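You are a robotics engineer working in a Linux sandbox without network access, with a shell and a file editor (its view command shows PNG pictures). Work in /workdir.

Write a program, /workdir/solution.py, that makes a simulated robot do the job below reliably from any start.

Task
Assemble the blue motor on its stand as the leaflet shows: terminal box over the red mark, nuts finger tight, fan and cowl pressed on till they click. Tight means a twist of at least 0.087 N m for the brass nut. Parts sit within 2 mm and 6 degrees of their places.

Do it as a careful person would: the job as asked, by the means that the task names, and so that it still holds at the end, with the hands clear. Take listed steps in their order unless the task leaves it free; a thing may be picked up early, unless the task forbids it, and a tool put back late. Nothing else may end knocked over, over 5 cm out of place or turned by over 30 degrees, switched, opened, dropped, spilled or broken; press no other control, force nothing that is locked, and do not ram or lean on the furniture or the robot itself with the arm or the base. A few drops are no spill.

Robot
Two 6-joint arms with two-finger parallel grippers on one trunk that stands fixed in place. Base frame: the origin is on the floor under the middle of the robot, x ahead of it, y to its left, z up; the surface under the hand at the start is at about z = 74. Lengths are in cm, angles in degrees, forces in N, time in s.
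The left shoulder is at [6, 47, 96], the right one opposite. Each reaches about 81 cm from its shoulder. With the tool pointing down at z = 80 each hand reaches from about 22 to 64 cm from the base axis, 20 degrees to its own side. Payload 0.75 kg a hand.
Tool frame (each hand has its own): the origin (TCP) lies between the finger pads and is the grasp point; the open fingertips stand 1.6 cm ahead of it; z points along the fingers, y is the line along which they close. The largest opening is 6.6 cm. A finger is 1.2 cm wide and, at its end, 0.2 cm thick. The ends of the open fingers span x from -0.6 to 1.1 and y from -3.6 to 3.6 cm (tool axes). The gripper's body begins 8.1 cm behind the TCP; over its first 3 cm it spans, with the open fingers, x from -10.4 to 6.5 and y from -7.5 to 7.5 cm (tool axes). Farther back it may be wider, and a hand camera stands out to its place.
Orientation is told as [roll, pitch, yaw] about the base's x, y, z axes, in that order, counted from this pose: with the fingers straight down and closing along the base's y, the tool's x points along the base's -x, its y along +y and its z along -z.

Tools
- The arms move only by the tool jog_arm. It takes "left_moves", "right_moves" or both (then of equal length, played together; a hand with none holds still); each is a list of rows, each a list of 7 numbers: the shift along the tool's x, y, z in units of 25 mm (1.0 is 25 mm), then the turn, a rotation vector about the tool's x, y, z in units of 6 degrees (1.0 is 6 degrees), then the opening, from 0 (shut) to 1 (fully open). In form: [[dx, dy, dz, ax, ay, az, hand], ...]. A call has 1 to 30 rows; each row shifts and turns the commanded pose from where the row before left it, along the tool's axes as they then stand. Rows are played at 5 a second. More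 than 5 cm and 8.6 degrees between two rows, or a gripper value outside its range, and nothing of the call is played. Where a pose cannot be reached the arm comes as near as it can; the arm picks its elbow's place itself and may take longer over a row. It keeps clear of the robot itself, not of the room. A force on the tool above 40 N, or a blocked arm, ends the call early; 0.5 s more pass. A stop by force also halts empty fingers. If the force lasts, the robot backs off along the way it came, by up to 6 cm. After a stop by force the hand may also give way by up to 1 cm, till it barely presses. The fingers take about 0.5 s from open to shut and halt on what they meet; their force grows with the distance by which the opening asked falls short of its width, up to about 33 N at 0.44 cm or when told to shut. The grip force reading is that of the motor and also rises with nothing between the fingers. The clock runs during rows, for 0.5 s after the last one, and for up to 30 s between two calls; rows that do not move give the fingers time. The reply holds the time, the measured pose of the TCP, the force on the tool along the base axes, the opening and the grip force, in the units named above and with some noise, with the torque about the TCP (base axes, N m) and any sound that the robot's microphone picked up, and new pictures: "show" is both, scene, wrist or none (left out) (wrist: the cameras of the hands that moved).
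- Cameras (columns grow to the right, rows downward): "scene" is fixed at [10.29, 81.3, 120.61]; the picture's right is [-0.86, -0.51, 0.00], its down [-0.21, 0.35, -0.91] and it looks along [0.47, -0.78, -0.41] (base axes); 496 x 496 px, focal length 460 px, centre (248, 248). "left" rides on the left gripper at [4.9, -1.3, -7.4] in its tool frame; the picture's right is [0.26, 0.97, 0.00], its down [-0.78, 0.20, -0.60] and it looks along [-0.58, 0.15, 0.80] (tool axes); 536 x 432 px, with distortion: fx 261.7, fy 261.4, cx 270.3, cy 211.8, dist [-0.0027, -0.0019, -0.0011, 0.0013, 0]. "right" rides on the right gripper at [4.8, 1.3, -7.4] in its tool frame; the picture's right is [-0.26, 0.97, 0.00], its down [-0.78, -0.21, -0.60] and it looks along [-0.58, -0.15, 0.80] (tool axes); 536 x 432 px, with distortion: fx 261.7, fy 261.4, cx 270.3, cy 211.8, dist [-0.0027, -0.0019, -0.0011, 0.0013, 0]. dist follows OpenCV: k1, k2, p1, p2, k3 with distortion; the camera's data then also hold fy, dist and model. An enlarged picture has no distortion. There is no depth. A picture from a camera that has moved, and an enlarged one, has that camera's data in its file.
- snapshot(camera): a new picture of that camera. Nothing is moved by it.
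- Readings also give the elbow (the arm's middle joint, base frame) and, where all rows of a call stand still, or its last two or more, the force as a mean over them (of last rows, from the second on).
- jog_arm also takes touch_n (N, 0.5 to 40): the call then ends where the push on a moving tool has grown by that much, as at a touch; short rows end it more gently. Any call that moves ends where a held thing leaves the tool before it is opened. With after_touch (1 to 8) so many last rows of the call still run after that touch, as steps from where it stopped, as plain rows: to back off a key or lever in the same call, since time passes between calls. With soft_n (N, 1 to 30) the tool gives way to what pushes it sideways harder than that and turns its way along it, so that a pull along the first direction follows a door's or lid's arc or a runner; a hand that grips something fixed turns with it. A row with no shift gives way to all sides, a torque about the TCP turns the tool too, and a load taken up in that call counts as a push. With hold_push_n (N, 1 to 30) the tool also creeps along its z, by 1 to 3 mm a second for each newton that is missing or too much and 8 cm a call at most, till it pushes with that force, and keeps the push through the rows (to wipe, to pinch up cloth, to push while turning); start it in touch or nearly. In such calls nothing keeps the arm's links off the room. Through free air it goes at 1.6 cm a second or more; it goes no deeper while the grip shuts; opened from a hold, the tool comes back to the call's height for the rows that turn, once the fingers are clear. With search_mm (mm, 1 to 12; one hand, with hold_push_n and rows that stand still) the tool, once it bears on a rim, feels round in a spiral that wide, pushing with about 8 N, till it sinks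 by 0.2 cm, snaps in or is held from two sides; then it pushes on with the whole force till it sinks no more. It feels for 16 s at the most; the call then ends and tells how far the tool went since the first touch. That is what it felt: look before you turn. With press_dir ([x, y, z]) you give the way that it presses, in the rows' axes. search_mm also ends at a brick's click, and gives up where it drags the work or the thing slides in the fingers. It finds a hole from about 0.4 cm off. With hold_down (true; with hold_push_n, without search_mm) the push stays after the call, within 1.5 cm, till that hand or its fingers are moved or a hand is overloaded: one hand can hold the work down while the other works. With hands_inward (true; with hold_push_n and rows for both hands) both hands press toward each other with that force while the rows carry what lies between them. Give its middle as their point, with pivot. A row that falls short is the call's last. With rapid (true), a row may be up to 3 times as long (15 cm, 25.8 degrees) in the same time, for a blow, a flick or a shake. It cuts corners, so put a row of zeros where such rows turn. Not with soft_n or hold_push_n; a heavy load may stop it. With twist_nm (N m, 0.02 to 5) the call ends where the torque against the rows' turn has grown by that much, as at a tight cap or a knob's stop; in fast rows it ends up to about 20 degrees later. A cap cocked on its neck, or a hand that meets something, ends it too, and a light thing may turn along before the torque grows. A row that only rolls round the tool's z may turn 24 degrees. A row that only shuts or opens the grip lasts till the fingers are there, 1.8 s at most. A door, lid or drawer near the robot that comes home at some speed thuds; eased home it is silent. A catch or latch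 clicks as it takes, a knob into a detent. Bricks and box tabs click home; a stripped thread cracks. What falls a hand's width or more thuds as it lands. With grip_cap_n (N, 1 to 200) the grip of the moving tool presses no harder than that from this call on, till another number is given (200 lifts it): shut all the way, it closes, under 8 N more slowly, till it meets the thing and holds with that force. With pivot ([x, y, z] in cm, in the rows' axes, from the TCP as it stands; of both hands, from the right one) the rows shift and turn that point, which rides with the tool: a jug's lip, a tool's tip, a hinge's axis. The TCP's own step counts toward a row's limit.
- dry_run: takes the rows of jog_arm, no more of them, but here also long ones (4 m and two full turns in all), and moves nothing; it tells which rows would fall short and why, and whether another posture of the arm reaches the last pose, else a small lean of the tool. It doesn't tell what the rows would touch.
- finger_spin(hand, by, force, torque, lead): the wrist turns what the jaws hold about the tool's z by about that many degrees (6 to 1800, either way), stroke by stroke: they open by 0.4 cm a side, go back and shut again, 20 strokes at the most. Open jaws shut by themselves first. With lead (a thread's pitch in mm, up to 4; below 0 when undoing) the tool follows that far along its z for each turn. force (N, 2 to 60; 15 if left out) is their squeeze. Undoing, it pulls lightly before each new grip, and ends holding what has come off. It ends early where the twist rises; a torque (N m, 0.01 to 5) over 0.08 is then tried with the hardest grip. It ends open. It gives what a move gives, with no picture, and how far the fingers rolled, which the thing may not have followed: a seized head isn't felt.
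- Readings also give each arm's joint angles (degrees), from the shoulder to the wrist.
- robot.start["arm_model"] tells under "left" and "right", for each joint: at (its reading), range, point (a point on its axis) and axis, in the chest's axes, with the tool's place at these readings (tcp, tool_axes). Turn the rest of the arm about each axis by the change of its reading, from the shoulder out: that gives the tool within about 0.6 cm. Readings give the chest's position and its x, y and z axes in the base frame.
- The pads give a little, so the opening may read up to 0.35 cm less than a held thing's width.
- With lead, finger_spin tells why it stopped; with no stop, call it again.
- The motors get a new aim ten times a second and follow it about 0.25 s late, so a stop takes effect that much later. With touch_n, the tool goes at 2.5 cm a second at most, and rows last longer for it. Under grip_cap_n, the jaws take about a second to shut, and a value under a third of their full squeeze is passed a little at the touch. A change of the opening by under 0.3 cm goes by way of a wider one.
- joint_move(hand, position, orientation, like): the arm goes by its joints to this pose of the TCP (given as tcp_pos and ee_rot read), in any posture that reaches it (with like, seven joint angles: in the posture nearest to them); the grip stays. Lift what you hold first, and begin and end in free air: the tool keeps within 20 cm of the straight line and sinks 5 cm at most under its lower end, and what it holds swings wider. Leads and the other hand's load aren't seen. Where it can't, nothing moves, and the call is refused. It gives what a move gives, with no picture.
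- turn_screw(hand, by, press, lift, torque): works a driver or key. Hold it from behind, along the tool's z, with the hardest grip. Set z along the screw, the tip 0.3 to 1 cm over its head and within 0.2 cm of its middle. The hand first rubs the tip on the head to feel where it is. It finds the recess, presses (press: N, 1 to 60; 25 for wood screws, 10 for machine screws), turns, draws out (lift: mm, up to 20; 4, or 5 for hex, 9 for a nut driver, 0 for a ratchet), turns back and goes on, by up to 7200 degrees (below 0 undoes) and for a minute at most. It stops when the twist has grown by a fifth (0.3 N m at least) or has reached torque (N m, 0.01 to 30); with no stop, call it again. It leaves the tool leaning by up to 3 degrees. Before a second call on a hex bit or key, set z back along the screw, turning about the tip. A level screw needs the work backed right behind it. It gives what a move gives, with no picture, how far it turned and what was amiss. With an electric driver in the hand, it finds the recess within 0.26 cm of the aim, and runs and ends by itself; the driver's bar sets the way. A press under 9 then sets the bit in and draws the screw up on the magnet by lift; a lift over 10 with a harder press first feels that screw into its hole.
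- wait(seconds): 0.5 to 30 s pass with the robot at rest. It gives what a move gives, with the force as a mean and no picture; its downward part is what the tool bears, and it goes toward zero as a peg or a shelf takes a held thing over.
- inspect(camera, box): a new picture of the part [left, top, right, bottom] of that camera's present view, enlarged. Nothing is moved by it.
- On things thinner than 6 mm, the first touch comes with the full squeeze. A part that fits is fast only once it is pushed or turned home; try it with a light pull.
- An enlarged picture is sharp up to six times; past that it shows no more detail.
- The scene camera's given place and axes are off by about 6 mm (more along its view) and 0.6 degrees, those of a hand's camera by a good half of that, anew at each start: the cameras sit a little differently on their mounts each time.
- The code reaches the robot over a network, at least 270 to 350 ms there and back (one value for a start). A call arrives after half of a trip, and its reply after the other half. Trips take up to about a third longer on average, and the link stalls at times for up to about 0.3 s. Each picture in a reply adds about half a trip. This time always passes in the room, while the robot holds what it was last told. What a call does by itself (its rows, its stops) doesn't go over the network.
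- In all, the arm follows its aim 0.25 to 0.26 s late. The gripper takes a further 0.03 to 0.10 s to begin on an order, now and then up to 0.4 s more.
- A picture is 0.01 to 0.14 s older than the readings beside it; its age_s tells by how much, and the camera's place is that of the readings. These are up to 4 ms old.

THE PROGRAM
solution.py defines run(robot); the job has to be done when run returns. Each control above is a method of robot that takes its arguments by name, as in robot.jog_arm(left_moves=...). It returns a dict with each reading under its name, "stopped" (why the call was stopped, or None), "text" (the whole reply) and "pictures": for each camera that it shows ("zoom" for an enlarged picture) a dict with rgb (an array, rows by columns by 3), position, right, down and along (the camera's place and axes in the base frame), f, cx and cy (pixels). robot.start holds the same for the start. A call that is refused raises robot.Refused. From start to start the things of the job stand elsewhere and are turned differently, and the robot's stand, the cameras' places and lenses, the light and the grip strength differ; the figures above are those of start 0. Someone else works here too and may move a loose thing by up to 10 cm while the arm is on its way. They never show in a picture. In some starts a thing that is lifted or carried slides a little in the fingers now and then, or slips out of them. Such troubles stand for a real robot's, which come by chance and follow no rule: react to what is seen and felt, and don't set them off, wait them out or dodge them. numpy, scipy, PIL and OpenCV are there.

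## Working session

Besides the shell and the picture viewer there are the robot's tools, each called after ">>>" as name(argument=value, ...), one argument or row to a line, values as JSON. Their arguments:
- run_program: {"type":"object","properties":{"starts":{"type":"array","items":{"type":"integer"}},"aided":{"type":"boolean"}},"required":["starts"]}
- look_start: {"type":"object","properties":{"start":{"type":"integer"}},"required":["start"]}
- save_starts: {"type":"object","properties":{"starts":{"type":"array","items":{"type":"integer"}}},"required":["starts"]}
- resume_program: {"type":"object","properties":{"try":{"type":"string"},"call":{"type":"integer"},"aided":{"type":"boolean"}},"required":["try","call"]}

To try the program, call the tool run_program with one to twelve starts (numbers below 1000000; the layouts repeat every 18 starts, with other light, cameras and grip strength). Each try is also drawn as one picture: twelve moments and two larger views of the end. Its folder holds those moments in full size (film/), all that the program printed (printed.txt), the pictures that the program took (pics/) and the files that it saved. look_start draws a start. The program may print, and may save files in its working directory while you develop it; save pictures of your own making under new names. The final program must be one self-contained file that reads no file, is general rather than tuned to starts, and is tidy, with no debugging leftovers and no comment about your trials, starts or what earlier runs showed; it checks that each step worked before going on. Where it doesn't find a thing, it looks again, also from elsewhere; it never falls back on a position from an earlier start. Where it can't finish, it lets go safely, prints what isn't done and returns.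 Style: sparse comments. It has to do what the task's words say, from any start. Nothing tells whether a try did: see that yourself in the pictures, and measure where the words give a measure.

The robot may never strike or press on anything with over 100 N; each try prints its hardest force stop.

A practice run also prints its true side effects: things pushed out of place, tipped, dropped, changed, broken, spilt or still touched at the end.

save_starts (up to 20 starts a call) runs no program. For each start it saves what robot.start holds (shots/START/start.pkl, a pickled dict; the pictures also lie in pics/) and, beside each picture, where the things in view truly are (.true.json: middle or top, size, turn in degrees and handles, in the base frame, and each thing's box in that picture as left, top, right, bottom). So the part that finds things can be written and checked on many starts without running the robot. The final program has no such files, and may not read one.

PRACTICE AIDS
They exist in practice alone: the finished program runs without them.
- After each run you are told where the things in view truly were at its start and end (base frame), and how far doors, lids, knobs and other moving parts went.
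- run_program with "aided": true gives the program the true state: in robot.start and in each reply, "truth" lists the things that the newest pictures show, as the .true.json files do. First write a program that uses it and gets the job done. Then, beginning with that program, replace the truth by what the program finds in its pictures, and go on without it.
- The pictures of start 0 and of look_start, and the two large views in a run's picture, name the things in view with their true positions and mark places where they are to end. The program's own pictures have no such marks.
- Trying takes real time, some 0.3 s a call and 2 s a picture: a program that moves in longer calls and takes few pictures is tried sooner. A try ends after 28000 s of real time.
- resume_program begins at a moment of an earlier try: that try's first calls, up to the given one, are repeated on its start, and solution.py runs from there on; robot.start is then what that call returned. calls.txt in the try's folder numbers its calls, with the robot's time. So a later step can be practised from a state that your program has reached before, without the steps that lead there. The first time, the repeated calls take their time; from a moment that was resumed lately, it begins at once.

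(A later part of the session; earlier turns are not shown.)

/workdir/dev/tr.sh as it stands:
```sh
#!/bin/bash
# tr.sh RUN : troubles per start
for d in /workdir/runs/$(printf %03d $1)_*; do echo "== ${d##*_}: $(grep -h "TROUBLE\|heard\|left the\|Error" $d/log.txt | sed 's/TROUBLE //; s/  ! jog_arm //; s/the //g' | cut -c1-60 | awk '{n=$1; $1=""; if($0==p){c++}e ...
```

>>> run_program(
  starts=[55,56,59,60,61,62,63,65,66,68,69,71],
)

```text
start 55: the program ran to its end; ended at 1762 s after 919 calls; force stops 0; side effects: none; picture: runs/051_start55/film.png
truly, at the start (base frame, cm): rotor middle [56.7, 37.6, 76.0], turned -174.0 degrees; spacer ring middle [32.7, 34.1, 75.9], turned -88.0 degrees; ball bearing middle [32.6, 28.1, 75.4], turned -88.0 degrees; ball bearing middle [32.8, 22.1, 75.4], turned -88.0 degrees; stator middle [56.3, -22.5, 77.3], turned -91.0 degrees; end shield middle [40.0, -12.8, 75.1], turned 5.0 degrees; run capacitor middle [32.2, 2.2, 76.6], turned 110.0 degrees; tie rod washer middle [36.5, 35.5, 76.0], turned -88.0 degrees; tie rod washer middle [36.7, 30.7, 76.0], turned -88.0 degrees; tie rod washer middle [36.9, 25.9, 76.0], turned -88.0 degrees; tie rod washer middle [37.1, 21.1, 76.0], turned -88.0 degrees; cooling fan middle [45.1, 35.8, 75.0], turned -70.0 degrees; fan cowl middle [35.9, -28.1, 76.1], turned -7.0 degrees; brass nut middle [28.5, 34.3, 75.5], turned 42.0 degrees; brass nut middle [28.7, 30.4, 75.5], turned -71.0 degrees; brass nut middle [28.9, 25.6, 75.5], turned -54.0 degrees
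truly, at the end (base frame, cm): rotor middle [44.7, 3.1, 81.5], turned 146.0 degrees; spacer ring middle [44.7, 3.0, 78.3], turned -40.0 degrees; ball bearing middle [44.7, 3.1, 84.9], turned -101.0 degrees; ball bearing middle [44.7, 3.0, 78.9], turned -4.0 degrees; stator middle [43.8, 1.6, 81.4], turned -90.0 degrees; end shield middle [44.6, 3.1, 85.4], turned 0.0 degrees; run capacitor middle [32.2, 2.2, 76.6], turned 110.0 degrees; tie rod washer middle [48.4, -0.7, 85.4], turned -177.0 degrees; tie rod washer middle [48.4, 6.7, 85.4], turned -123.0 degrees; tie rod washer middle [41.0, 6.7, 85.4], turned -118.0 degrees; tie rod washer middle [40.9, -0.6, 85.4], turned -103.0 degrees; cooling fan middle [45.1, 35.8, 75.0], turned -70.0 degrees; fan cowl middle [35.9, -28.1, 76.1], turned -7.0 degrees; brass nut middle [48.3, 6.7, 86.0], turned 60.0 degrees; brass nut middle [28.7, 30.4, 75.5], turned -71.0 degrees; brass nut middle [40.9, 6.7, 86.0], turned -69.0 degrees
Stopped: the nut is no longer where it was. Not done: nut, fan, cowl, capacitor

start 56: the program ran to its end; ended at 2686 s after 1494 calls; force stops 0; side effects: none; picture: runs/051_start56/film.png
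truly, at the start (base frame, cm): rotor middle [61.2, 18.3, 80.7], turned 150.0 degrees; spacer ring middle [38.6, 44.7, 75.9], turned -94.0 degrees; ball bearing middle [37.9, 38.7, 75.4], turned -94.0 degrees; ball bearing middle [37.5, 32.8, 75.4], turned -94.0 degrees; stator middle [52.6, -5.6, 77.3], turned -154.0 degrees; end shield middle [34.8, 6.4, 75.1], turned 174.0 degrees; run capacitor middle [32.6, -9.1, 76.6], turned 153.0 degrees; tie rod washer middle [42.5, 45.7, 76.0], turned -94.0 degrees; tie rod washer middle [42.2, 40.9, 76.0], turned -94.0 degrees; tie rod washer middle [41.9, 36.1, 76.0], turned -94.0 degrees; tie rod washer middle [41.6, 31.3, 76.0], turned -94.0 degrees; cooling fan middle [54.5, 41.7, 75.0], turned -59.0 degrees; fan cowl middle [56.1, -22.9, 76.1], turned -41.0 degrees; brass nut middle [34.5, 46.2, 75.5], turned -94.0 degrees; brass nut middle [34.2, 41.4, 75.5], turned -77.0 degrees; brass nut middle [33.9, 36.6, 75.5], turned -60.0 degrees
truly, at the end (base frame, cm): rotor middle [49.6, 12.9, 81.5], turned 133.0 degrees; ball bearing middle [49.6, 12.9, 84.9], turned -120.0 degrees; stator middle [48.8, 11.4, 81.4], turned -90.0 degrees; end shield middle [49.6, 12.9, 85.4], turned -180.0 degrees; run capacitor middle [32.6, -9.1, 76.6], turned 153.0 degrees; cooling fan middle [54.5, 41.7, 75.0], turned -59.0 degrees; fan cowl middle [56.1, -22.9, 76.1], turned -41.0 degrees; brass nut middle [34.5, 46.2, 75.5], turned -93.0 degrees; brass nut middle [29.6, 4.6, 74.5], turned -150.0 degrees; brass nut middle [34.2, 0.2, 74.5], turned -90.0 degrees; new brush unit middle [36.5, -43.8, 75.6], turned -82.0 degrees; new brush unit middle [36.5, -48.2, 75.6], turned -90.0 degrees; peg board middle [38.0, 38.8, 75.2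], turned -93.0 degrees; spares tray middle [36.6, -46.0, 74.4], turned -86.0 degrees; rotor block middle [58.6, 28.0, 76.6], turned -90.0 degrees; motor flange middle [49.6, 13.0, 81.8], turned -90.0 degrees
Stopped: the nut does not go on. Not done: nut, nut, nut, nut, fan, cowl, capacitor

start 59: the program ran to its end; ended at 1559 s after 825 calls; force stops 0; side effects: none; picture: runs/051_start59/film.png
truly, at the start (base frame, cm): rotor middle [61.3, 13.1, 80.7], turned 38.0 degrees; spacer ring middle [35.7, 32.0, 75.9], turned -79.0 degrees; ball bearing middle [36.4, 26.0, 75.4], turned -79.0 degrees; ball bearing middle [37.6, 20.1, 75.4], turned -79.0 degrees; stator middle [55.7, -8.8, 77.3], turned -154.0 degrees; end shield middle [55.4, -30.7, 75.1], turned 119.0 degrees; run capacitor middle [29.6, -7.2, 76.6], turned 4.0 degrees; tie rod washer middle [39.1, 33.9, 76.0], turned -79.0 degrees; tie rod washer middle [40.1, 29.2, 76.0], turned -79.0 degrees; tie rod washer middle [41.0, 24.5, 76.0], turned -79.0 degrees; tie rod washer middle [42.0, 19.8, 76.0], turned -79.0 degrees; cooling fan middle [54.1, 41.9, 75.0], turned -91.0 degrees; fan cowl middle [36.4, -22.3, 76.1], turned 93.0 degrees; brass nut middle [31.3, 32.3, 75.5], turned -79.0 degrees; brass nut middle [32.2, 27.6, 75.5], turned -62.0 degrees; brass nut middle [33.2, 22.9, 75.5], turned -45.0 degrees
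truly, at the end (base frame, cm): ball bearing middle [49.6, 8.0, 78.9], turned -92.0 degrees; ball bearing middle [49.6, 8.0, 84.9], turned -93.0 degrees; stator middle [48.8, 6.5, 81.4], turned -90.0 degrees; end shield middle [49.6, 8.0, 85.4], turned 180.0 degrees; run capacitor middle [29.6, -7.2, 76.6], turned 4.0 degrees; tie rod washer middle [53.3, 4.3, 85.4], turned -157.0 degrees; tie rod washer middle [53.4, 11.7, 85.4], turned -93.0 degrees; tie rod washer middle [45.9, 4.3, 85.4], turned -113.0 degrees; cooling fan middle [54.1, 41.9, 75.0], turned -91.0 degrees; fan cowl middle [36.4, -22.3, 76.1], turned 93.0 degrees; brass nut middle [31.3, 32.3, 75.5], turned -79.0 degrees; brass nut middle [45.9, 11.7, 86.0], turned -74.0 degrees; brass nut middle [53.3, 11.7, 86.0], turned -51.0 degrees; brass nut middle [45.9, 4.3, 86.0], turned -26.0 degrees; new brush unit middle [36.5, -48.8, 75.6], turned -82.0 degrees; new brush unit middle [36.5, -53.2, 75.6], turned -90.0 degrees
Stopped: the nut is no longer where it was. Not done: nut, fan, cowl, capacitor

start 60: the program ran to its end; ended at 401 s after 357 calls; force stops 0; side effects: none; picture: runs/051_start60/film.png
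truly, at the start (base frame, cm): rotor middle [52.5, 21.7, 80.7], turned 71.0 degrees; spacer ring middle [42.0, 42.7, 75.9], turned -94.0 degrees; ball bearing middle [41.2, 36.7, 75.4], turned -94.0 degrees; ball bearing middle [40.8, 30.7, 75.4], turned -94.0 degrees; stator middle [55.9, -17.2, 77.3], turned 142.0 degrees; end shield middle [36.5, -7.2, 75.1], turned 10.0 degrees; run capacitor middle [31.0, 32.5, 76.6], turned 56.0 degrees; tie rod washer middle [45.9, 43.6, 76.0], turned -94.0 degrees; tie rod washer middle [45.5, 38.8, 76.0], turned -94.0 degrees; tie rod washer middle [45.2, 34.0, 76.0], turned -94.0 degrees; tie rod washer middle [44.9, 29.2, 76.0], turned -94.0 degrees; cooling fan middle [54.9, 46.9, 75.0], turned -89.0 degrees; fan cowl middle [33.7, -18.5, 76.1], turned -96.0 degrees; brass nut middle [37.9, 44.2, 75.5], turned -94.0 degrees; brass nut middle [37.6, 39.4, 75.5], turned -77.0 degrees; brass nut middle [37.2, 34.6, 75.5], turned -60.0 degrees
truly, at the end (base frame, cm): rotor middle [52.2, 33.5, 76.0], turned -166.0 degrees; spacer ring middle [39.4, 32.1, 76.7], turned -157.0 degrees; ball bearing middle [41.2, 36.7, 75.4], turned -94.0 degrees; stator middle [55.9, -17.2, 77.3], turned 142.0 degrees; end shield middle [36.5, -7.2, 75.1], turned 10.0 degrees; run capacitor middle [31.0, 32.5, 76.6], turned 56.0 degrees; tie rod washer middle [45.8, 43.6, 76.0], turned -94.0 degrees; tie rod washer middle [45.5, 38.8, 76.0], turned -94.0 degrees; tie rod washer middle [44.8, 29.2, 76.0], turned -94.0 degrees; cooling fan middle [54.9, 46.9, 75.0], turned -89.0 degrees; fan cowl middle [33.7, -18.5, 76.1], turned -96.0 degrees; brass nut middle [37.9, 44.2, 75.5], turned -94.0 degrees; brass nut middle [37.5, 39.4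, 75.5], turned -77.0 degrees; brass nut middle [36.7, 34.8, 75.5], turned -62.0 degrees; new brush unit middle [36.5, -43.8, 75.6], turned -82.0 degrees; new brush unit middle [36.5, -48.2, 75.6], turned -90.0 degrees
Stopped: the bearing was not found. Not done: bearing, rotor, stator, bearing, end shield, washer, washer, washer, washer, nut, nut, nut, nut, fan, cowl, capacitor

start 61: the program ran to its end; ended at 1547 s after 847 calls; force stops 0; side effects: none; picture: runs/051_start61/film.png
truly, at the start (base frame, cm): rotor middle [58.3, 12.1, 80.7], turned 136.0 degrees; spacer ring middle [37.8, 36.2, 75.9], turned -92.0 degrees; ball bearing middle [37.2, 30.2, 75.4], turned -92.0 degrees; ball bearing middle [36.9, 24.2, 75.4], turned -92.0 degrees; stator middle [48.4, -12.2, 77.3], turned -169.0 degrees; end shield middle [33.1, -8.7, 75.1], turned 7.0 degrees; run capacitor middle [31.0, 10.3, 76.6], turned 88.0 degrees; tie rod washer middle [41.7, 37.2, 76.0], turned -92.0 degrees; tie rod washer middle [41.5, 32.4, 76.0], turned -92.0 degrees; tie rod washer middle [41.3, 27.6, 76.0], turned -92.0 degrees; tie rod washer middle [41.1, 22.8, 76.0], turned -92.0 degrees; cooling fan middle [53.4, 37.5, 75.0], turned -94.0 degrees; fan cowl middle [40.7, -28.7, 76.1], turned 179.0 degrees; brass nut middle [33.7, 37.5, 75.5], turned -92.0 degrees; brass nut middle [34.1, 34.1, 75.5], turned -62.0 degrees; brass nut middle [33.3, 27.9, 75.5], turned -58.0 degrees
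truly, at the end (base frame, cm): rotor middle [49.7, 8.0, 81.5], turned 126.0 degrees; ball bearing middle [49.7, 8.0, 84.9], turned -93.0 degrees; ball bearing middle [49.7, 8.0, 78.9], turned -115.0 degrees; stator middle [48.9, 6.5, 81.4], turned -90.0 degrees; end shield middle [49.7, 8.0, 85.4], turned 0.0 degrees; run capacitor middle [31.0, 10.3, 76.6], turned 88.0 degrees; tie rod washer middle [46.0, 4.2, 85.4], turned -99.0 degrees; tie rod washer middle [53.3, 11.6, 85.4], turned -101.0 degrees; cooling fan middle [53.4, 37.5, 75.0], turned -94.0 degrees; fan cowl middle [40.7, -28.7, 76.1], turned 179.0 degrees; brass nut middle [45.9, 11.7, 86.0], turned -131.0 degrees; brass nut middle [34.2, 34.2, 75.5], turned -62.0 degrees; brass nut middle [53.3, 11.7, 86.0], turned -82.0 degrees; brass nut middle [45.9, 4.3, 86.0], turned -3.0 degrees; new brush unit middle [36.5, -48.8, 75.6], turned -82.0 degrees; new brush unit middle [36.5, -53.2, 75.6], turned -90.0 degrees
Stopped: the nut is no longer where it was. Not done: nut, fan, cowl, capacitor

start 62: the program ran to its end; ended at 1818 s after 943 calls; force stops 0; side effects: none; picture: runs/051_start62/film.png
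truly, at the start (base frame, cm): rotor middle [57.0, 8.4, 80.7], turned -150.0 degrees; spacer ring middle [38.6, 38.9, 75.9], turned -102.0 degrees; ball bearing middle [37.0, 33.2, 75.4], turned -102.0 degrees; ball bearing middle [35.7, 27.3, 75.4], turned -102.0 degrees; stator middle [55.6, -14.9, 77.3], turned 82.0 degrees; end shield middle [41.8, -10.0, 75.1], turned 115.0 degrees; run capacitor middle [34.5, 18.9, 76.6], turned 34.0 degrees; tie rod washer middle [42.6, 39.3, 76.0], turned -102.0 degrees; tie rod washer middle [41.6, 34.6, 76.0], turned -102.0 degrees; tie rod washer middle [40.6, 29.9, 76.0], turned -102.0 degrees; tie rod washer middle [39.6, 25.2, 76.0], turned -102.0 degrees; cooling fan middle [52.4, 38.7, 75.0], turned -77.0 degrees; fan cowl middle [35.1, -24.8, 76.1], turned -125.0 degrees; brass nut middle [34.8, 41.0, 75.5], turned -102.0 degrees; brass nut middle [33.8, 36.3, 75.5], turned -85.0 degrees; brass nut middle [32.8, 31.6, 75.5], turned -68.0 degrees
truly, at the end (base frame, cm): ball bearing middle [44.6, 8.0, 78.9], turned -121.0 degrees; stator middle [43.8, 6.6, 81.4], turned -90.0 degrees; end shield middle [44.6, 8.0, 85.4], turned 180.0 degrees; run capacitor middle [44.7, 2.3, 82.2], turned 22.0 degrees; tie rod washer middle [48.3, 4.3, 85.4], turned -147.0 degrees; tie rod washer middle [40.9, 4.3, 85.4], turned -111.0 degrees; fan cowl middle [44.6, 8.0, 87.4], turned -79.0 degrees; brass nut middle [40.9, 4.3, 86.0], turned -132.0 degrees; brass nut middle [40.9, 11.7, 86.0], turned -136.0 degrees; brass nut middle [48.3, 4.3, 86.0], turned -72.0 degrees; brass nut middle [48.3, 11.7, 86.0], turned -67.0 degrees; new brush unit middle [31.5, -48.8, 75.6], turned -82.0 degrees; peg board middle [37.1,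 33.1, 75.2], turned -102.0 degrees; new brush unit middle [31.5, -53.2, 75.6], turned -90.0 degrees; spares tray middle [31.6, -51.0, 74.4], turned -86.0 degrees; rotor block middle [53.6, 23.0, 76.6], turned -90.0 degrees
The motor is assembled.

start 63: the program ran to its end; ended at 352 s after 208 calls; force stops 0; side effects: none; picture: runs/051_start63/film.png
truly, at the start (base frame, cm): rotor middle [53.3, -3.0, 80.7], turned 71.0 degrees; spacer ring middle [31.4, 33.9, 75.9], turned -85.0 degrees; ball bearing middle [31.5, 27.9, 75.4], turned -85.0 degrees; ball bearing middle [32.0, 21.9, 75.4], turned -85.0 degrees; stator middle [46.1, -21.3, 77.3], turned -143.0 degrees; end shield middle [29.2, -5.6, 75.1], turned 35.0 degrees; run capacitor middle [34.7, 4.1, 76.6], turned -177.0 degrees; tie rod washer middle [35.0, 35.4, 76.0], turned -85.0 degrees; tie rod washer middle [35.5, 30.7, 76.0], turned -85.0 degrees; tie rod washer middle [35.9, 25.9, 76.0], turned -85.0 degrees; tie rod washer middle [36.3, 21.1, 76.0], turned -85.0 degrees; cooling fan middle [44.1, 29.0, 75.0], turned -79.0 degrees; fan cowl middle [29.1, -22.0, 76.1], turned -159.0 degrees; brass nut middle [27.1, 34.7, 75.5], turned -85.0 degrees; brass nut middle [27.1, 30.7, 75.5], turned -124.0 degrees; brass nut middle [27.9, 25.2, 75.5], turned -51.0 degrees
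truly, at the end (base frame, cm): rotor middle [60.9, -9.6, 76.0], turned -105.0 degrees; spacer ring middle [44.6, 3.1, 78.3], turned -114.0 degrees; ball bearing middle [31.5, 27.9, 75.4], turned -85.0 degrees; ball bearing middle [44.6, 3.0, 78.9], turned -38.0 degrees; stator middle [46.1, -21.3, 77.3], turned -143.0 degrees; end shield middle [29.2, -5.6, 75.1], turned 35.0 degrees; run capacitor middle [34.7, 4.1, 76.6], turned -177.0 degrees; tie rod washer middle [35.0, 35.4, 76.0], turned -85.0 degrees; tie rod washer middle [35.5, 30.7, 76.0], turned -85.0 degrees; tie rod washer middle [35.9, 25.9, 76.0], turned -85.0 degrees; tie rod washer middle [36.3, 21.1, 76.0], turned -85.0 degrees; cooling fan middle [44.1, 29.0, 75.0], turned -79.0 degrees; fan cowl middle [29.1, -22.0, 76.1], turned -159.0 degrees; brass nut middle [27.1, 34.7, 75.5], turned -85.0 degrees; brass nut middle [27.1, 30.7, 75.5], turned -124.0 degrees; brass nut middle [27.9, 25.2, 75.5], turned -51.0 degrees
Stopped: the rotor cannot be reached. Not done: rotor, stator, bearing, end shield, washer, washer, washer, washer, nut, nut, nut, nut, fan, cowl, capacitor

start 65: the program ran to its end; ended at 579 s after 355 calls; force stops 0; side effects: none; picture: runs/051_start65/film.png
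truly, at the start (base frame, cm): rotor middle [52.2, 33.8, 80.7], turned -65.0 degrees; spacer ring middle [40.5, 41.8, 75.9], turned -106.0 degrees; ball bearing middle [38.4, 36.2, 75.4], turned -106.0 degrees; ball bearing middle [36.8, 30.4, 75.4], turned -106.0 degrees; stator middle [56.9, 1.2, 77.3], turned 175.0 degrees; end shield middle [36.4, 0.0, 75.1], turned -41.0 degrees; run capacitor middle [45.3, -16.6, 76.6], turned -115.0 degrees; tie rod washer middle [44.5, 41.9, 76.0], turned -106.0 degrees; tie rod washer middle [43.2, 37.3, 76.0], turned -106.0 degrees; tie rod washer middle [41.8, 32.7, 76.0], turned -106.0 degrees; tie rod washer middle [40.4, 28.1, 76.0], turned -106.0 degrees; cooling fan middle [65.3, 43.3, 75.0], turned -92.0 degrees; fan cowl middle [54.6, -16.1, 76.1], turned -11.0 degrees; brass nut middle [36.8, 44.2, 75.5], turned -106.0 degrees; brass nut middle [35.5, 39.6, 75.5], turned -89.0 degrees; brass nut middle [34.1, 35.0, 75.5], turned -72.0 degrees
truly, at the end (base frame, cm): rotor middle [52.2, 33.8, 80.7], turned -65.0 degrees; spacer ring middle [30.0, 8.5, 74.2], turned -152.0 degrees; ball bearing middle [38.4, 36.1, 75.4], turned -106.0 degrees; ball bearing middle [36.8, 30.4, 75.4], turned -106.0 degrees; stator middle [56.9, 1.2, 77.3], turned 175.0 degrees; end shield middle [36.4, 0.0, 75.1], turned -41.0 degrees; run capacitor middle [45.3, -16.6, 76.6], turned -115.0 degrees; tie rod washer middle [44.5, 41.8, 76.0], turned -106.0 degrees; tie rod washer middle [43.2, 37.2, 76.0], turned -106.0 degrees; tie rod washer middle [41.8, 32.6, 76.0], turned -105.0 degrees; tie rod washer middle [40.5, 28.0, 76.0], turned -106.0 degrees; cooling fan middle [65.3, 43.3, 75.0], turned -92.0 degrees; fan cowl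 middle [54.6, -16.1, 76.1], turned -11.0 degrees; brass nut middle [36.8, 44.1, 75.5], turned -106.0 degrees; brass nut middle [35.5, 39.5, 75.5], turned -89.0 degrees; brass nut middle [34.1, 34.8, 75.5], turned -73.0 degrees
Stopped: the fingers do not get round the spacer ring. Not done: spacer ring, bearing, rotor, stator, bearing, end shield, washer, washer, washer, washer, nut, nut, nut, nut, fan, cowl, capacitor

start 66: the program ran to its end; ended at 674 s after 331 calls; force stops 1, the hardest at 40 N; side effects: none; picture: runs/051_start66/film.png
truly, at the start (base frame, cm): rotor middle [58.3, 13.0, 80.7], turned 118.0 degrees; spacer ring middle [41.8, 36.5, 75.9], turned -101.0 degrees; ball bearing middle [40.3, 30.7, 75.4], turned -101.0 degrees; ball bearing middle [39.1, 22.5, 75.4], turned -15.0 degrees; stator middle [59.0, -23.9, 77.3], turned -73.0 degrees; end shield middle [42.0, -14.5, 75.1], turned 113.0 degrees; run capacitor middle [58.3, -5.8, 76.6], turned 67.0 degrees; tie rod washer middle [45.7, 37.0, 76.0], turned -101.0 degrees; tie rod washer middle [44.8, 32.3, 76.0], turned -101.0 degrees; tie rod washer middle [43.9, 27.6, 76.0], turned -101.0 degrees; tie rod washer middle [43.1, 22.9, 76.0], turned -101.0 degrees; cooling fan middle [64.8, 33.5, 75.0], turned -98.0 degrees; fan cowl middle [43.8, -30.8, 76.1], turned -51.0 degrees; brass nut middle [37.9, 38.5, 75.5], turned -101.0 degrees; brass nut middle [38.8, 27.6, 75.5], turned -83.0 degrees; brass nut middle [36.3, 30.7, 75.5], turned -120.0 degrees
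truly, at the end (base frame, cm): rotor middle [49.8, 8.2, 81.5], turned 102.0 degrees; ball bearing middle [40.3, 30.7, 75.4], turned -101.0 degrees; stator middle [49.9, 7.5, 86.9], turned -132.0 degrees; end shield middle [42.0, -14.5, 75.1], turned 113.0 degrees; run capacitor middle [58.3, -5.8, 76.6], turned 67.0 degrees; tie rod washer middle [45.7, 37.0, 76.0], turned -101.0 degrees; tie rod washer middle [44.8, 32.3, 76.0], turned -101.0 degrees; tie rod washer middle [43.9, 27.6, 76.0], turned -101.0 degrees; tie rod washer middle [43.1, 22.9, 76.0], turned -101.0 degrees; cooling fan middle [64.8, 33.5, 75.0], turned -98.0 degrees; fan cowl middle [43.8, -30.8, 76.1], turned -51.0 degrees; brass nut middle [37.9, 38.5, 75.5], turned -101.0 degrees; brass nut middle [38.8, 27.6, 75.5], turned -83.0 degrees; brass nut middle [36.3, 30.7, 75.5], turned -120.0 degrees; brass nut middle [35.5, 26.8, 75.5], turned 16.0 degrees; new brush unit middle [36.5, -48.8, 75.6], turned -82.0 degrees
Stopped: the stator was not found. Not done: stator, bearing, end shield, washer, washer, washer, washer, nut, nut, nut, nut, fan, cowl, capacitor

start 68: the program ran to its end; ended at 1918 s after 1002 calls; force stops 0; side effects: none; picture: runs/051_start68/film.png
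truly, at the start (base frame, cm): rotor middle [45.0, 6.0, 80.7], turned 24.0 degrees; spacer ring middle [33.1, 22.4, 75.9], turned -86.0 degrees; ball bearing middle [33.1, 16.4, 75.4], turned -86.0 degrees; ball bearing middle [33.8, 7.6, 75.4], turned 83.0 degrees; stator middle [54.6, -24.5, 77.3], turned 173.0 degrees; end shield middle [33.9, -22.0, 75.1], turned -71.0 degrees; run capacitor middle [57.1, -8.7, 76.6], turned 97.0 degrees; tie rod washer middle [36.8, 23.9, 76.0], turned -86.0 degrees; tie rod washer middle [37.1, 19.1, 76.0], turned -86.0 degrees; tie rod washer middle [37.4, 14.3, 76.0], turned -86.0 degrees; tie rod washer middle [37.8, 9.5, 76.0], turned -86.0 degrees; cooling fan middle [55.3, 22.8, 75.0], turned -123.0 degrees; fan cowl middle [44.1, -40.6, 76.1], turned -140.0 degrees; brass nut middle [28.8, 23.3, 75.5], turned -86.0 degrees; brass nut middle [28.4, 19.7, 75.5], turned -106.0 degrees; brass nut middle [28.8, 12.3, 75.5], turned 113.0 degrees
truly, at the end (base frame, cm): rotor middle [44.7, -6.9, 81.5], turned 12.0 degrees; spacer ring middle [44.7, -7.0, 78.3], turned -150.0 degrees; ball bearing middle [44.7, -7.0, 84.9], turned -91.0 degrees; ball bearing middle [44.7, -7.0, 78.9], turned 118.0 degrees; stator middle [43.8, -8.4, 81.4], turned -91.0 degrees; end shield middle [44.7, -7.0, 85.4], turned -91.0 degrees; run capacitor middle [44.6, -12.8, 82.2], turned 83.0 degrees; tie rod washer middle [48.3, -10.7, 85.4], turned 118.0 degrees; tie rod washer middle [41.0, -3.3, 85.4], turned -104.0 degrees; tie rod washer middle [40.9, -10.7, 85.4], turned -113.0 degrees; tie rod washer middle [48.3, -3.3, 85.4], turned -113.0 degrees; fan cowl middle [44.7, -7.0, 87.4], turned -107.0 degrees; brass nut middle [40.9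, -3.3, 86.0], turned -89.0 degrees; brass nut middle [48.3, -10.7, 86.0], turned 33.0 degrees; brass nut middle [40.9, -10.7, 86.0], turned 81.0 degrees; brass nut middle [48.3, -3.3, 86.0], turned -37.0 degrees
Not surely in place: washer.

start 69: the program ran to its end; ended at 1581 s after 840 calls; force stops 0; side effects: none; picture: runs/051_start69/film.png
truly, at the start (base frame, cm): rotor middle [50.1, 19.3, 80.7], turned -18.0 degrees; spacer ring middle [35.2, 35.3, 75.9], turned -85.0 degrees; ball bearing middle [35.3, 29.3, 75.4], turned -85.0 degrees; ball bearing middle [35.8, 23.3, 75.4], turned -85.0 degrees; stator middle [58.0, -21.5, 77.3], turned -79.0 degrees; end shield middle [41.9, -6.6, 75.1], turned 62.0 degrees; run capacitor middle [35.1, 15.4, 76.6], turned -52.0 degrees; tie rod washer middle [38.9, 36.8, 76.0], turned -85.0 degrees; tie rod washer middle [39.3, 32.0, 76.0], turned -85.0 degrees; tie rod washer middle [39.7, 27.3, 76.0], turned -85.0 degrees; tie rod washer middle [40.0, 22.5, 76.0], turned -85.0 degrees; cooling fan middle [58.8, 36.0, 75.0], turned -92.0 degrees; fan cowl middle [42.0, -25.8, 76.1], turned -97.0 degrees; brass nut middle [30.9, 36.2, 75.5], turned -85.0 degrees; brass nut middle [30.4, 32.2, 75.5], turned 47.0 degrees; brass nut middle [31.7, 26.6, 75.5], turned -51.0 degrees
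truly, at the end (base frame, cm): rotor middle [49.7, 8.0, 81.5], turned -35.0 degrees; ball bearing middle [49.7, 7.9, 84.9], turned -90.0 degrees; ball bearing middle [49.7, 8.0, 78.9], turned -89.0 degrees; stator middle [48.8, 6.5, 81.4], turned -90.0 degrees; end shield middle [49.6, 8.0, 85.4], turned 90.0 degrees; run capacitor middle [35.1, 15.4, 76.6], turned -52.0 degrees; tie rod washer middle [53.3, 11.7, 85.4], turned -87.0 degrees; tie rod washer middle [45.9, 4.3, 85.4], turned -116.0 degrees; cooling fan middle [58.8, 36.0, 75.0], turned -92.0 degrees; fan cowl middle [42.0, -25.8, 76.1], turned -97.0 degrees; brass nut middle [45.9, 4.3, 86.0], turned -129.0 degrees; brass nut middle [45.9, 11.7, 86.0], turned 47.0 degrees; brass nut middle [53.3, 11.7, 86.0], turned -65.0 degrees; brass nut middle [32.0, 21.8, 75.5], turned -34.0 degrees; new brush unit middle [36.5, -48.8, 75.6], turned -82.0 degrees; new brush unit middle [36.5, -53.2, 75.6], turned -90.0 degrees
Stopped: the nut is no longer where it was. Not done: nut, fan, cowl, capacitor

start 71: the program ran to its end; ended at 1404 s after 739 calls; force stops 0; side effects: none; picture: runs/051_start71/film.png
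truly, at the start (base frame, cm): rotor middle [54.4, 22.0, 80.7], turned -133.0 degrees; spacer ring middle [42.5, 42.8, 75.9], turned -105.0 degrees; ball bearing middle [40.6, 37.1, 75.4], turned -105.0 degrees; ball bearing middle [39.0, 31.3, 75.4], turned -105.0 degrees; stator middle [55.9, -5.0, 77.3], turned -124.0 degrees; end shield middle [34.7, 9.7, 75.1], turned -24.0 degrees; run capacitor middle [28.2, 28.2, 76.6], turned 114.0 degrees; tie rod washer middle [46.5, 43.0, 76.0], turned -105.0 degrees; tie rod washer middle [45.2, 38.3, 76.0], turned -105.0 degrees; tie rod washer middle [44.0, 33.7, 76.0], turned -105.0 degrees; tie rod washer middle [42.7, 29.1, 76.0], turned -105.0 degrees; cooling fan middle [63.4, 41.8, 75.0], turned -74.0 degrees; fan cowl middle [39.8, -16.2, 76.1], turned 148.0 degrees; brass nut middle [39.2, 46.2, 75.5], turned -131.0 degrees; brass nut middle [37.4, 43.3, 75.5], turned -84.0 degrees; brass nut middle [36.3, 35.8, 75.5], turned -71.0 degrees
truly, at the end (base frame, cm): rotor middle [49.7, 13.1, 81.5], turned -147.0 degrees; ball bearing middle [49.7, 13.0, 78.9], turned -120.0 degrees; stator middle [48.8, 11.6, 81.4], turned -90.0 degrees; end shield middle [49.7, 13.0, 85.4], turned -1.0 degrees; run capacitor middle [28.2, 28.2, 76.6], turned 114.0 degrees; tie rod washer middle [53.4, 16.7, 85.4], turned -129.0 degrees; tie rod washer middle [53.4, 9.4, 85.4], turned -104.0 degrees; cooling fan middle [63.4, 41.8, 75.0], turned -74.0 degrees; fan cowl middle [39.8, -16.2, 76.1], turned 148.0 degrees; brass nut middle [53.3, 16.7, 86.0], turned -156.0 degrees; brass nut middle [45.9, 9.3, 86.0], turned -118.0 degrees; brass nut middle [53.7, 16.7, 88.2], turned -180.0 degrees; brass nut middle [53.7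, 16.6, 87.1], turned -55.0 degrees; new brush unit middle [36.5, -43.8, 75.6], turned -82.0 degrees; new brush unit middle [36.5, -48.2, 75.6], turned -90.0 degrees; spares tray middle [36.6, -46.0, 74.4], turned -86.0 degrees
Stopped: a nut cannot be reached for turning. Not done: nut, nut, nut, fan, cowl, capacitor
```

```bash
cd /workdir && dev/tr.sh 51
```

```text
== start55:  | 202 rotor does not go on | 861 nut is no longer where it was(x10)
== start56:  | 175 stopped in row 1 (left hand): held thing left tool; comm | 176 end shield has slipped | 183 stator is no longer where it was | 525 stopped in row 4 (left hand): held thing left tool; comm | 526 nut has slipped | 617 nut does not go on(x9)
== start59:  | 767 nut is no longer where it was(x10)
== start60:  | 99 bearing is no longer where it was(x5) | 209 heard: thud | 354 bearing was not found
== start61:  | 771 stops so far: 2 / stopped in row 4 (left hand): held thi | 789 nut is no longer where it was(x10)
== start62:  | 431 nut is no longer where it was | 815 heard: snap(x2) | 893 capacitor is not seen in fingers
== start63:  | 147 fingers missed rotor(x6) | 201 rotor is no longer where it was | 205 rotor cannot be reached
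== start65:  | 188 spacer ring does not go on(x2) | 297 fingers do not get round spacer ring(x8)
== start66:  | 226 stops so far: 1, hardest at 40 N / stopped in row 2 (rig | 227 stator has slipped | 277 stator was not found(x2)
== start68:  | 698 nut is no longer where it was | 930 heard: snap(x2)
== start69:  | 194 stopped in row 7 (right hand): held thing left tool; com | 195 stator has slipped | 287 stopped in row 7 (left hand): held thing left tool; comm | 288 end shield has slipped | 448 nut is no longer where it was(x11)
== start71:  | 197 stator is no longer where it was | 573 stopped in row 4 (left hand): held thing left tool; comm | 574 nut has slipped | 689 a nut is not tight | 734 a nut cannot be reached for turning(x2)
```

```bash
cd /workdir && cat src/i_pick.py
```

```text
# ---------------------------------------------------------------- taking and setting down

def resting(T, kind):
    """The pose in which a part comes to stand when it is let go on the bench at T."""
    return frame([*T[:2, 3], min(kind.levels)], rot_z(heading(T[:, 0])))


class Handler(Planner):
    """Picks things up, carries them and lets them down by touch."""

    def approach(self, hand, thing, grip, grasp):
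        """Brings the open fingers round a thing, looking at it on the way."""
        def target(rise):
            return shifted(self.pose(thing) @ grasp, UP * rise)

        top = carry(self.pose(thing), thing.kind.cloud)[:, 2].max()
        hover = top + 1.0 - carry(target(0), finger_points(grip.gap))[:, 2].min()
        hand.opening = 1.0
        level = max(OVERHEAD, top + 4)
        back = min(18, (target(0)[2, 3] - 1.5 - level) / target(0)[2, 2])
        lookout = target(0) @ frame(-UP * back)
        lookout = hand.leaned_to_reach(shifted(lookout, [max(0, 23 - lookout[0, 3]), 0, 0]))
        self.travel(self.use(hand), climb(hand, lookout, level, None)[-1])
        self.confirm(hand, thing, 1.2)
        hand.opening = min(1.0, grip.gap / WIDEST)
        self.travel(hand, target(max(hover, 2)))
        self.confirm(hand, thing, 0.5)
        if norm(hand.home_in(TIP, target(0), 0.17 if thing.kind.span < 2 else 0.25, 1.5)) > 0.4:
            raise Trouble(f'the fingers do not get round the {thing.kind.name}')
        if grip is GRIPS[WASHER][1]:
            hand.sink(TIP, carry(target(-0.4), TIP), 3, True)

    def grab(self, hand, thing, grip, grasp):
        self.approach(hand, thing, grip, grasp)
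        pose = self.pose(thing)
        hand.shut(grip.force)
        log('gap', hand.gap, 'for', grip.width)
        if not grip.width - 0.5 < hand.gap < 1.05 * grip.width + 0.15:
            hand.set_gap(grip.gap)
            raise Trouble(f'the fingers missed the {thing.kind.name}')
        local = inv(hand.tool()) @ pose
        thing.anchor, thing.local = hand.name, shifted(local, [0, -carry(local, grip.point)[1], 0])
        hand.load, hand.grip = thing, grip

    def see_load(self, hand, point, radius):
        """Measures where the hand is over the motor and how the load sits in the fingers; it may have slid or swung."""
        thing, held = hand.load, hand.load.local
        view, best = self.look(hand.name, point, radius), (0.42, held, None)
        pinch = carry(held, hand.grip.point)
        lever = np.eye(6)
        lever[:3, 3:] = np.radians(np.cross(np.eye(3), held[:3, 3] - pinch)).T
        for loose, swung in ((0, 0), *[(1, angle) for angle in (0, 6, -6, 13, -13, 21, -21, 30, -30)]):
            if abs(swung) > 6 and best[0] > 0.6:
                break
            thing.local = frame(pinch, rot_y(swung)) @ shifted(held, -pinch)
            thing.doubt = lever * np.square([0.3, 0.1, 0.3, 3, 6, 6] if loose else [0.08, 0.08, 0.06, 1.5, 2, 1.5]) @ lever.T
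            accept = self.fit(view, [thing] + self.motor(), search=0.8 * loose)
            log('   load', loose, swung, thing.match, thing.tint, thing.seen)
            if thing.match - 0.05 * loose > best[0] and thing.tint > 0.4:
                best = (thing.match - 0.05 * loose, thing.local, accept)
        thing.match, thing.local, accept = best
        keep(self, view, [thing] + self.motor(), 'LOAD') if not accept else None
        if accept:
            accept()
        return accept is not None

    def take_up(self, hand, thing, grip, grasp):
        self.grab(hand, thing, grip, grasp)
        hand.rise(2.5)
        self.see_load(hand, self.middle(thing), thing.kind.span + 1)
        log('taken', gap_to(inv(grasp), thing.local), hand.force)

    def drag(self, hand, thing, grip, grasp, path):
        """Slides a thing along the bench through these poses."""
        self.grab(hand, thing, grip, grasp)
        hand.load, start, poses = None, hand.tool(), []
        held, z = inv(thing.local), start[2, 3] - 0.2
        for goal in (T @ held for T in path[1:]):
            way = gap_to(start, goal) * [1, 1, 0, 1, 1, 1]
            poses += [shifted(nudged(start, way * u), UP * (z - start[2, 3])) for u in (1 / 3, 2 / 3, 1)]
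            start = goal
        hand.follow(poses)
        hand.load = thing
        self.release(hand, 'bench', resting(self.pose(thing), thing.kind))

    def let_down(self, hand, seat, height, push, steer=False):
        hand.sink(hand.load.local[:3, 3], self.seat_pose(seat, 0, height)[:3, 3], push, steer)

    def bring(self, hand, seat):
        """Holds the load just over the place where it first meets its guides; returns its turn there."""
        def goal(height):
            return self.seat_pose(seat, turn, seat.entry + height) @ inv(thing.local)

        thing, mouth = hand.load, self.seat_pose(seat, 0, seat.entry + 0.5)[:3, 3]
        room, stages = Room(self, mouth, thing), [(1.1, 0.5, 0.7)]
        if seat.anchor == 'stand':
            stages += [(0.4, 0.15, 1.3), (0.2, 0.055, 1.3)] if thing.kind.span < 2 else [(0.25, 0.09, 1.3)]
        for _ in range(3):
            cost, turn = self.best_turn(hand, seat, inv(thing.local), hand.grip.loose - 0.2, room)
            log('bring', cost, turn)
            if not hand.reaches(goal(1.1), 60):
                break
            self.travel(hand, hand.leaned_to_reach(goal(2.3)))
            for height, within, askew in stages:
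                if not self.see_load(hand, mouth, thing.kind.radius + 3) and seat.anchor == 'stand':
                    raise Trouble(f'the {thing.kind.name} is not seen in the fingers')
                if norm(gap_to(hand.tool(), goal(height))[3:]) > 7:
                    break
                hand.home_in(thing.local[:3, 3], goal(height), within, askew)
            else:
                return turn
        raise Trouble(f'the {thing.kind.name} sits badly in the fingers')

    def off_seat(self, seat, thing):
        return (self.pose(thing) - self.seat_pose(seat))[:3, 3]

    def release(self, hand, anchor, local):
        thing = hand.load
        if hand.force[2] > 7:
            hand.send([shifted(hand.aim, UP * min(0.8, (hand.force[2] - 3) / 15))])
        hand.load = None
        hand.set_gap(hand.grip.loose)
        thing.anchor, thing.local, thing.doubt, thing.sight = anchor, local, None, UP
        hand.rise(2.5)

    def set_down(self, hand, stop):
        self.bring(hand, stop)
        self.let_down(hand, stop, -0.5, 3)
        self.release(hand, 'bench', resting(self.pose(hand.load), stop.kind))


# ---------------------------------------------------------------- turning nuts

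PITCH = 0.1


def nut_pinch(lean):
    """The point of the tool that goes onto a nut's middle; leaning fingers reach further over it."""
    return END - attitude(0, lean).T @ [lean / 130, 0, lean / 250]


class Turner(Handler):
    """Runs nuts down with the fingers, stroke by stroke."""

    def holds_fast(self, hand):
        """Tries the load with a light pull."""
        hand.follow([hand.tool()])
        before = hand.tool()
        hand.line_to(shifted(before, UP * 0.6), 0.2)
        risen = (hand.tool() - before)[2, 3]
        log('pull', risen, hand.force)
        hand.follow([before])
        return risen < 0.3

    def start_nut(self, hand, seat):
        """Presses the nut onto the rod's end and turns it till the thread has taken it."""
        axis = self.seat_pose(seat)[:3, 3]
        self.let_down(hand, seat, 0.3, 5, True)
        T, poses = shifted(hand.tool(), -UP * 0.3), []
        for angle in range(8, 121, 8):
            pose = frame(axis, rot_z(-angle)) @ shifted(T, -axis)
            if angle > 32 and not hand.reaches(pose):
                break
            poses.append(pose)
        hand.follow(poses)
        return self.holds_fast(hand)

    def longest_stroke(self, nut, point, stretch=59.0):
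        """The hand, lean, middle yaw and angle of the longest stroke in which a nut can be turned."""
        room, strokes = Room(self, point, nut), []
        for hand, lean in ((hand, lean) for hand in self.hands.values() for lean in range(0, 49, 3)):
            yaws, free = heading(point - hand.shoulder) + np.arange(-156, 157, 4), -4
            poses = np.array([frame(point, attitude(yaw, lean)) for yaw in yaws]) @ frame(-nut_pinch(lean))
            for yaw, T, reached in zip(yaws, poses, hand.reaches(poses, stretch)):
                free = free + 4 if reached and room.tightness(T, 2.2) + room.tightness(T, 1.1) < math.inf else -4
                # A stroke may fall a little short of the next flats: the closing jaws turn the nut the rest of the way.
                stroke = min((free + 8) // 60 * 60, free - 4)
                if stroke >= 48:
                    strokes.append((math.log(stroke) - lean / 30 + free / 1000, hand, lean, yaw - free / 2, stroke))
        if strokes:
            return max(strokes, key=lambda stroke: stroke[0])[1:]
        if stretch < 59.7:
            return self.longest_stroke(nut, point, stretch + 0.4)
        raise Trouble('a nut cannot be reached for turning', 5)

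    def see_nut(self, hand, nut, seat):
        """Measures how high a nut stands on its rod and how it is turned; False if it is not seen."""
        self.forget_play(hand, 2.5)
        view = self.look(hand.name, self.middle(nut), 4)
        self.fit(view, sorted(self.motor(), key=lambda t: t.kind is not SHIELD), search=0.5)()
        twins = [Thing(NUT, 'stand', frame(seat.point + UP * height, rot_z(turn)), spread(0.03, 0.15, 0.5, 10))
                 for height in (0, 0.3, 0.6) for turn in (0, 20, 40)]
        for twin in twins:
            self.fit(view, [twin], learn=False)()
        best = max(twins, key=lambda twin: twin.match * (twin.tint > 0.45))
        log('NUT', best.match, best.tint, best.local[:3, 3] - seat.point, heading(best.local[:, 0]))
        if best.match > 0.6:
            nut.local = frame([*seat.point[:2], best.local[2, 3]], rot_z(heading(best.local[:, 0])))
        return best.match > 0.6

    def snug(self, hand, pinch, gap, angle):
        """Turns on slowly, by the angle at most, till the nut resists so much that its corners part the jaws."""
        easy = 0
        for _ in range(int(angle / 3.5)):
            hand.slide(np.zeros(3), turn=-UP * 3.5, about=pinch)
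            twist = hand.torque[2] - np.cross(hand.tool()[:3, :3] @ pinch / 100, hand.force)[2]
            gap, easy = min(gap, hand.gap), easy + 1 if twist < 0.07 else 0
            log('   snug', twist, hand.torque, hand.gap)
            if twist > 0.125 and hand.gap > gap + (0.03 if twist > 0.24 else 0.065):
                return True
            if easy == 3 or gap < 0.8:
                break
        return False

    def tighten(self, nut, seat):
        point, trim = self.seat_pose(seat, 0, 0.55)[:3, 3], np.zeros(3)
        hand, lean, middle, stroke = self.longest_stroke(nut, point)
        log('stroke', hand.name, lean, stroke)
        pinch = nut_pinch(lean)

        def pose(angle):
            return frame(point + trim, attitude(middle + angle, lean)) @ frame(-pinch)

        def yaw():
            return wrap(heading(hand.tool()[:, 1]) - 90 - middle)

        def sweep(to, pace, **options):
            angles = np.linspace(yaw(), to, math.ceil(abs(to - yaw()) / pace) + 1)[1:]
            return hand.follow([pose(angle) for angle in angles], rapid=pace > 8, **options)

        hand.opening = 2.3 / WIDEST
        self.travel(self.use(hand), shifted(pose(0), UP * 2.5))
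        if not self.see_nut(hand, nut, seat):
            self.face(hand, point, 20, 10, 30)
            if not self.see_nut(hand, nut, seat):
                self.lose(nut)
            raise Trouble('a nut is not seen on its rod')
        hand.home_in(pinch, pose(0), 0.3, 1.5)
        left, flats = self.off_seat(seat, nut)[2] / PITCH * 360, heading(self.pose(nut)[:, 0]) + 30 - middle
        stopped = tight = False
        while not tight and left > -900:
            start = stroke / 2 - max(0, (stroke / 2 - flats + 16 * (not stopped)) % 60 - 16 * (not stopped))
            sweep(start, 24 - lean / 3)
            off = point - carry(hand.tool(), pinch)
            trim += 0.6 * off
            if norm(off) > 0.3:
                hand.slide(off)
            hand.shut()
            gap = hand.gap
            if gap < 0.8:
                break
            if left > stroke + 300:
                sweep(-stroke / 2, 22 - lean / 3)
            else:
                stopped = left < -300 or sweep(-stroke / 2, 8, twist_nm=0.13)
            log('   turned', left, start, off, point - carry(hand.tool(), pinch), gap, hand.gap, hand.torque, hand.force)
            tight = stopped and self.snug(hand, pinch, gap, min(70, yaw() + stroke / 2 + 5))
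            flats, left = yaw(), left - max(start - yaw(), 30)
            hand.set_gap(2.3)
        hand.set_gap(2.3)
        self.travel(hand, shifted(pose(yaw() / 2), UP * 2.5))
        if not (tight and self.see_nut(hand, nut, seat) and self.off_seat(seat, nut)[2] < 0.2):
            raise Trouble('a nut is not tight', 2)
```

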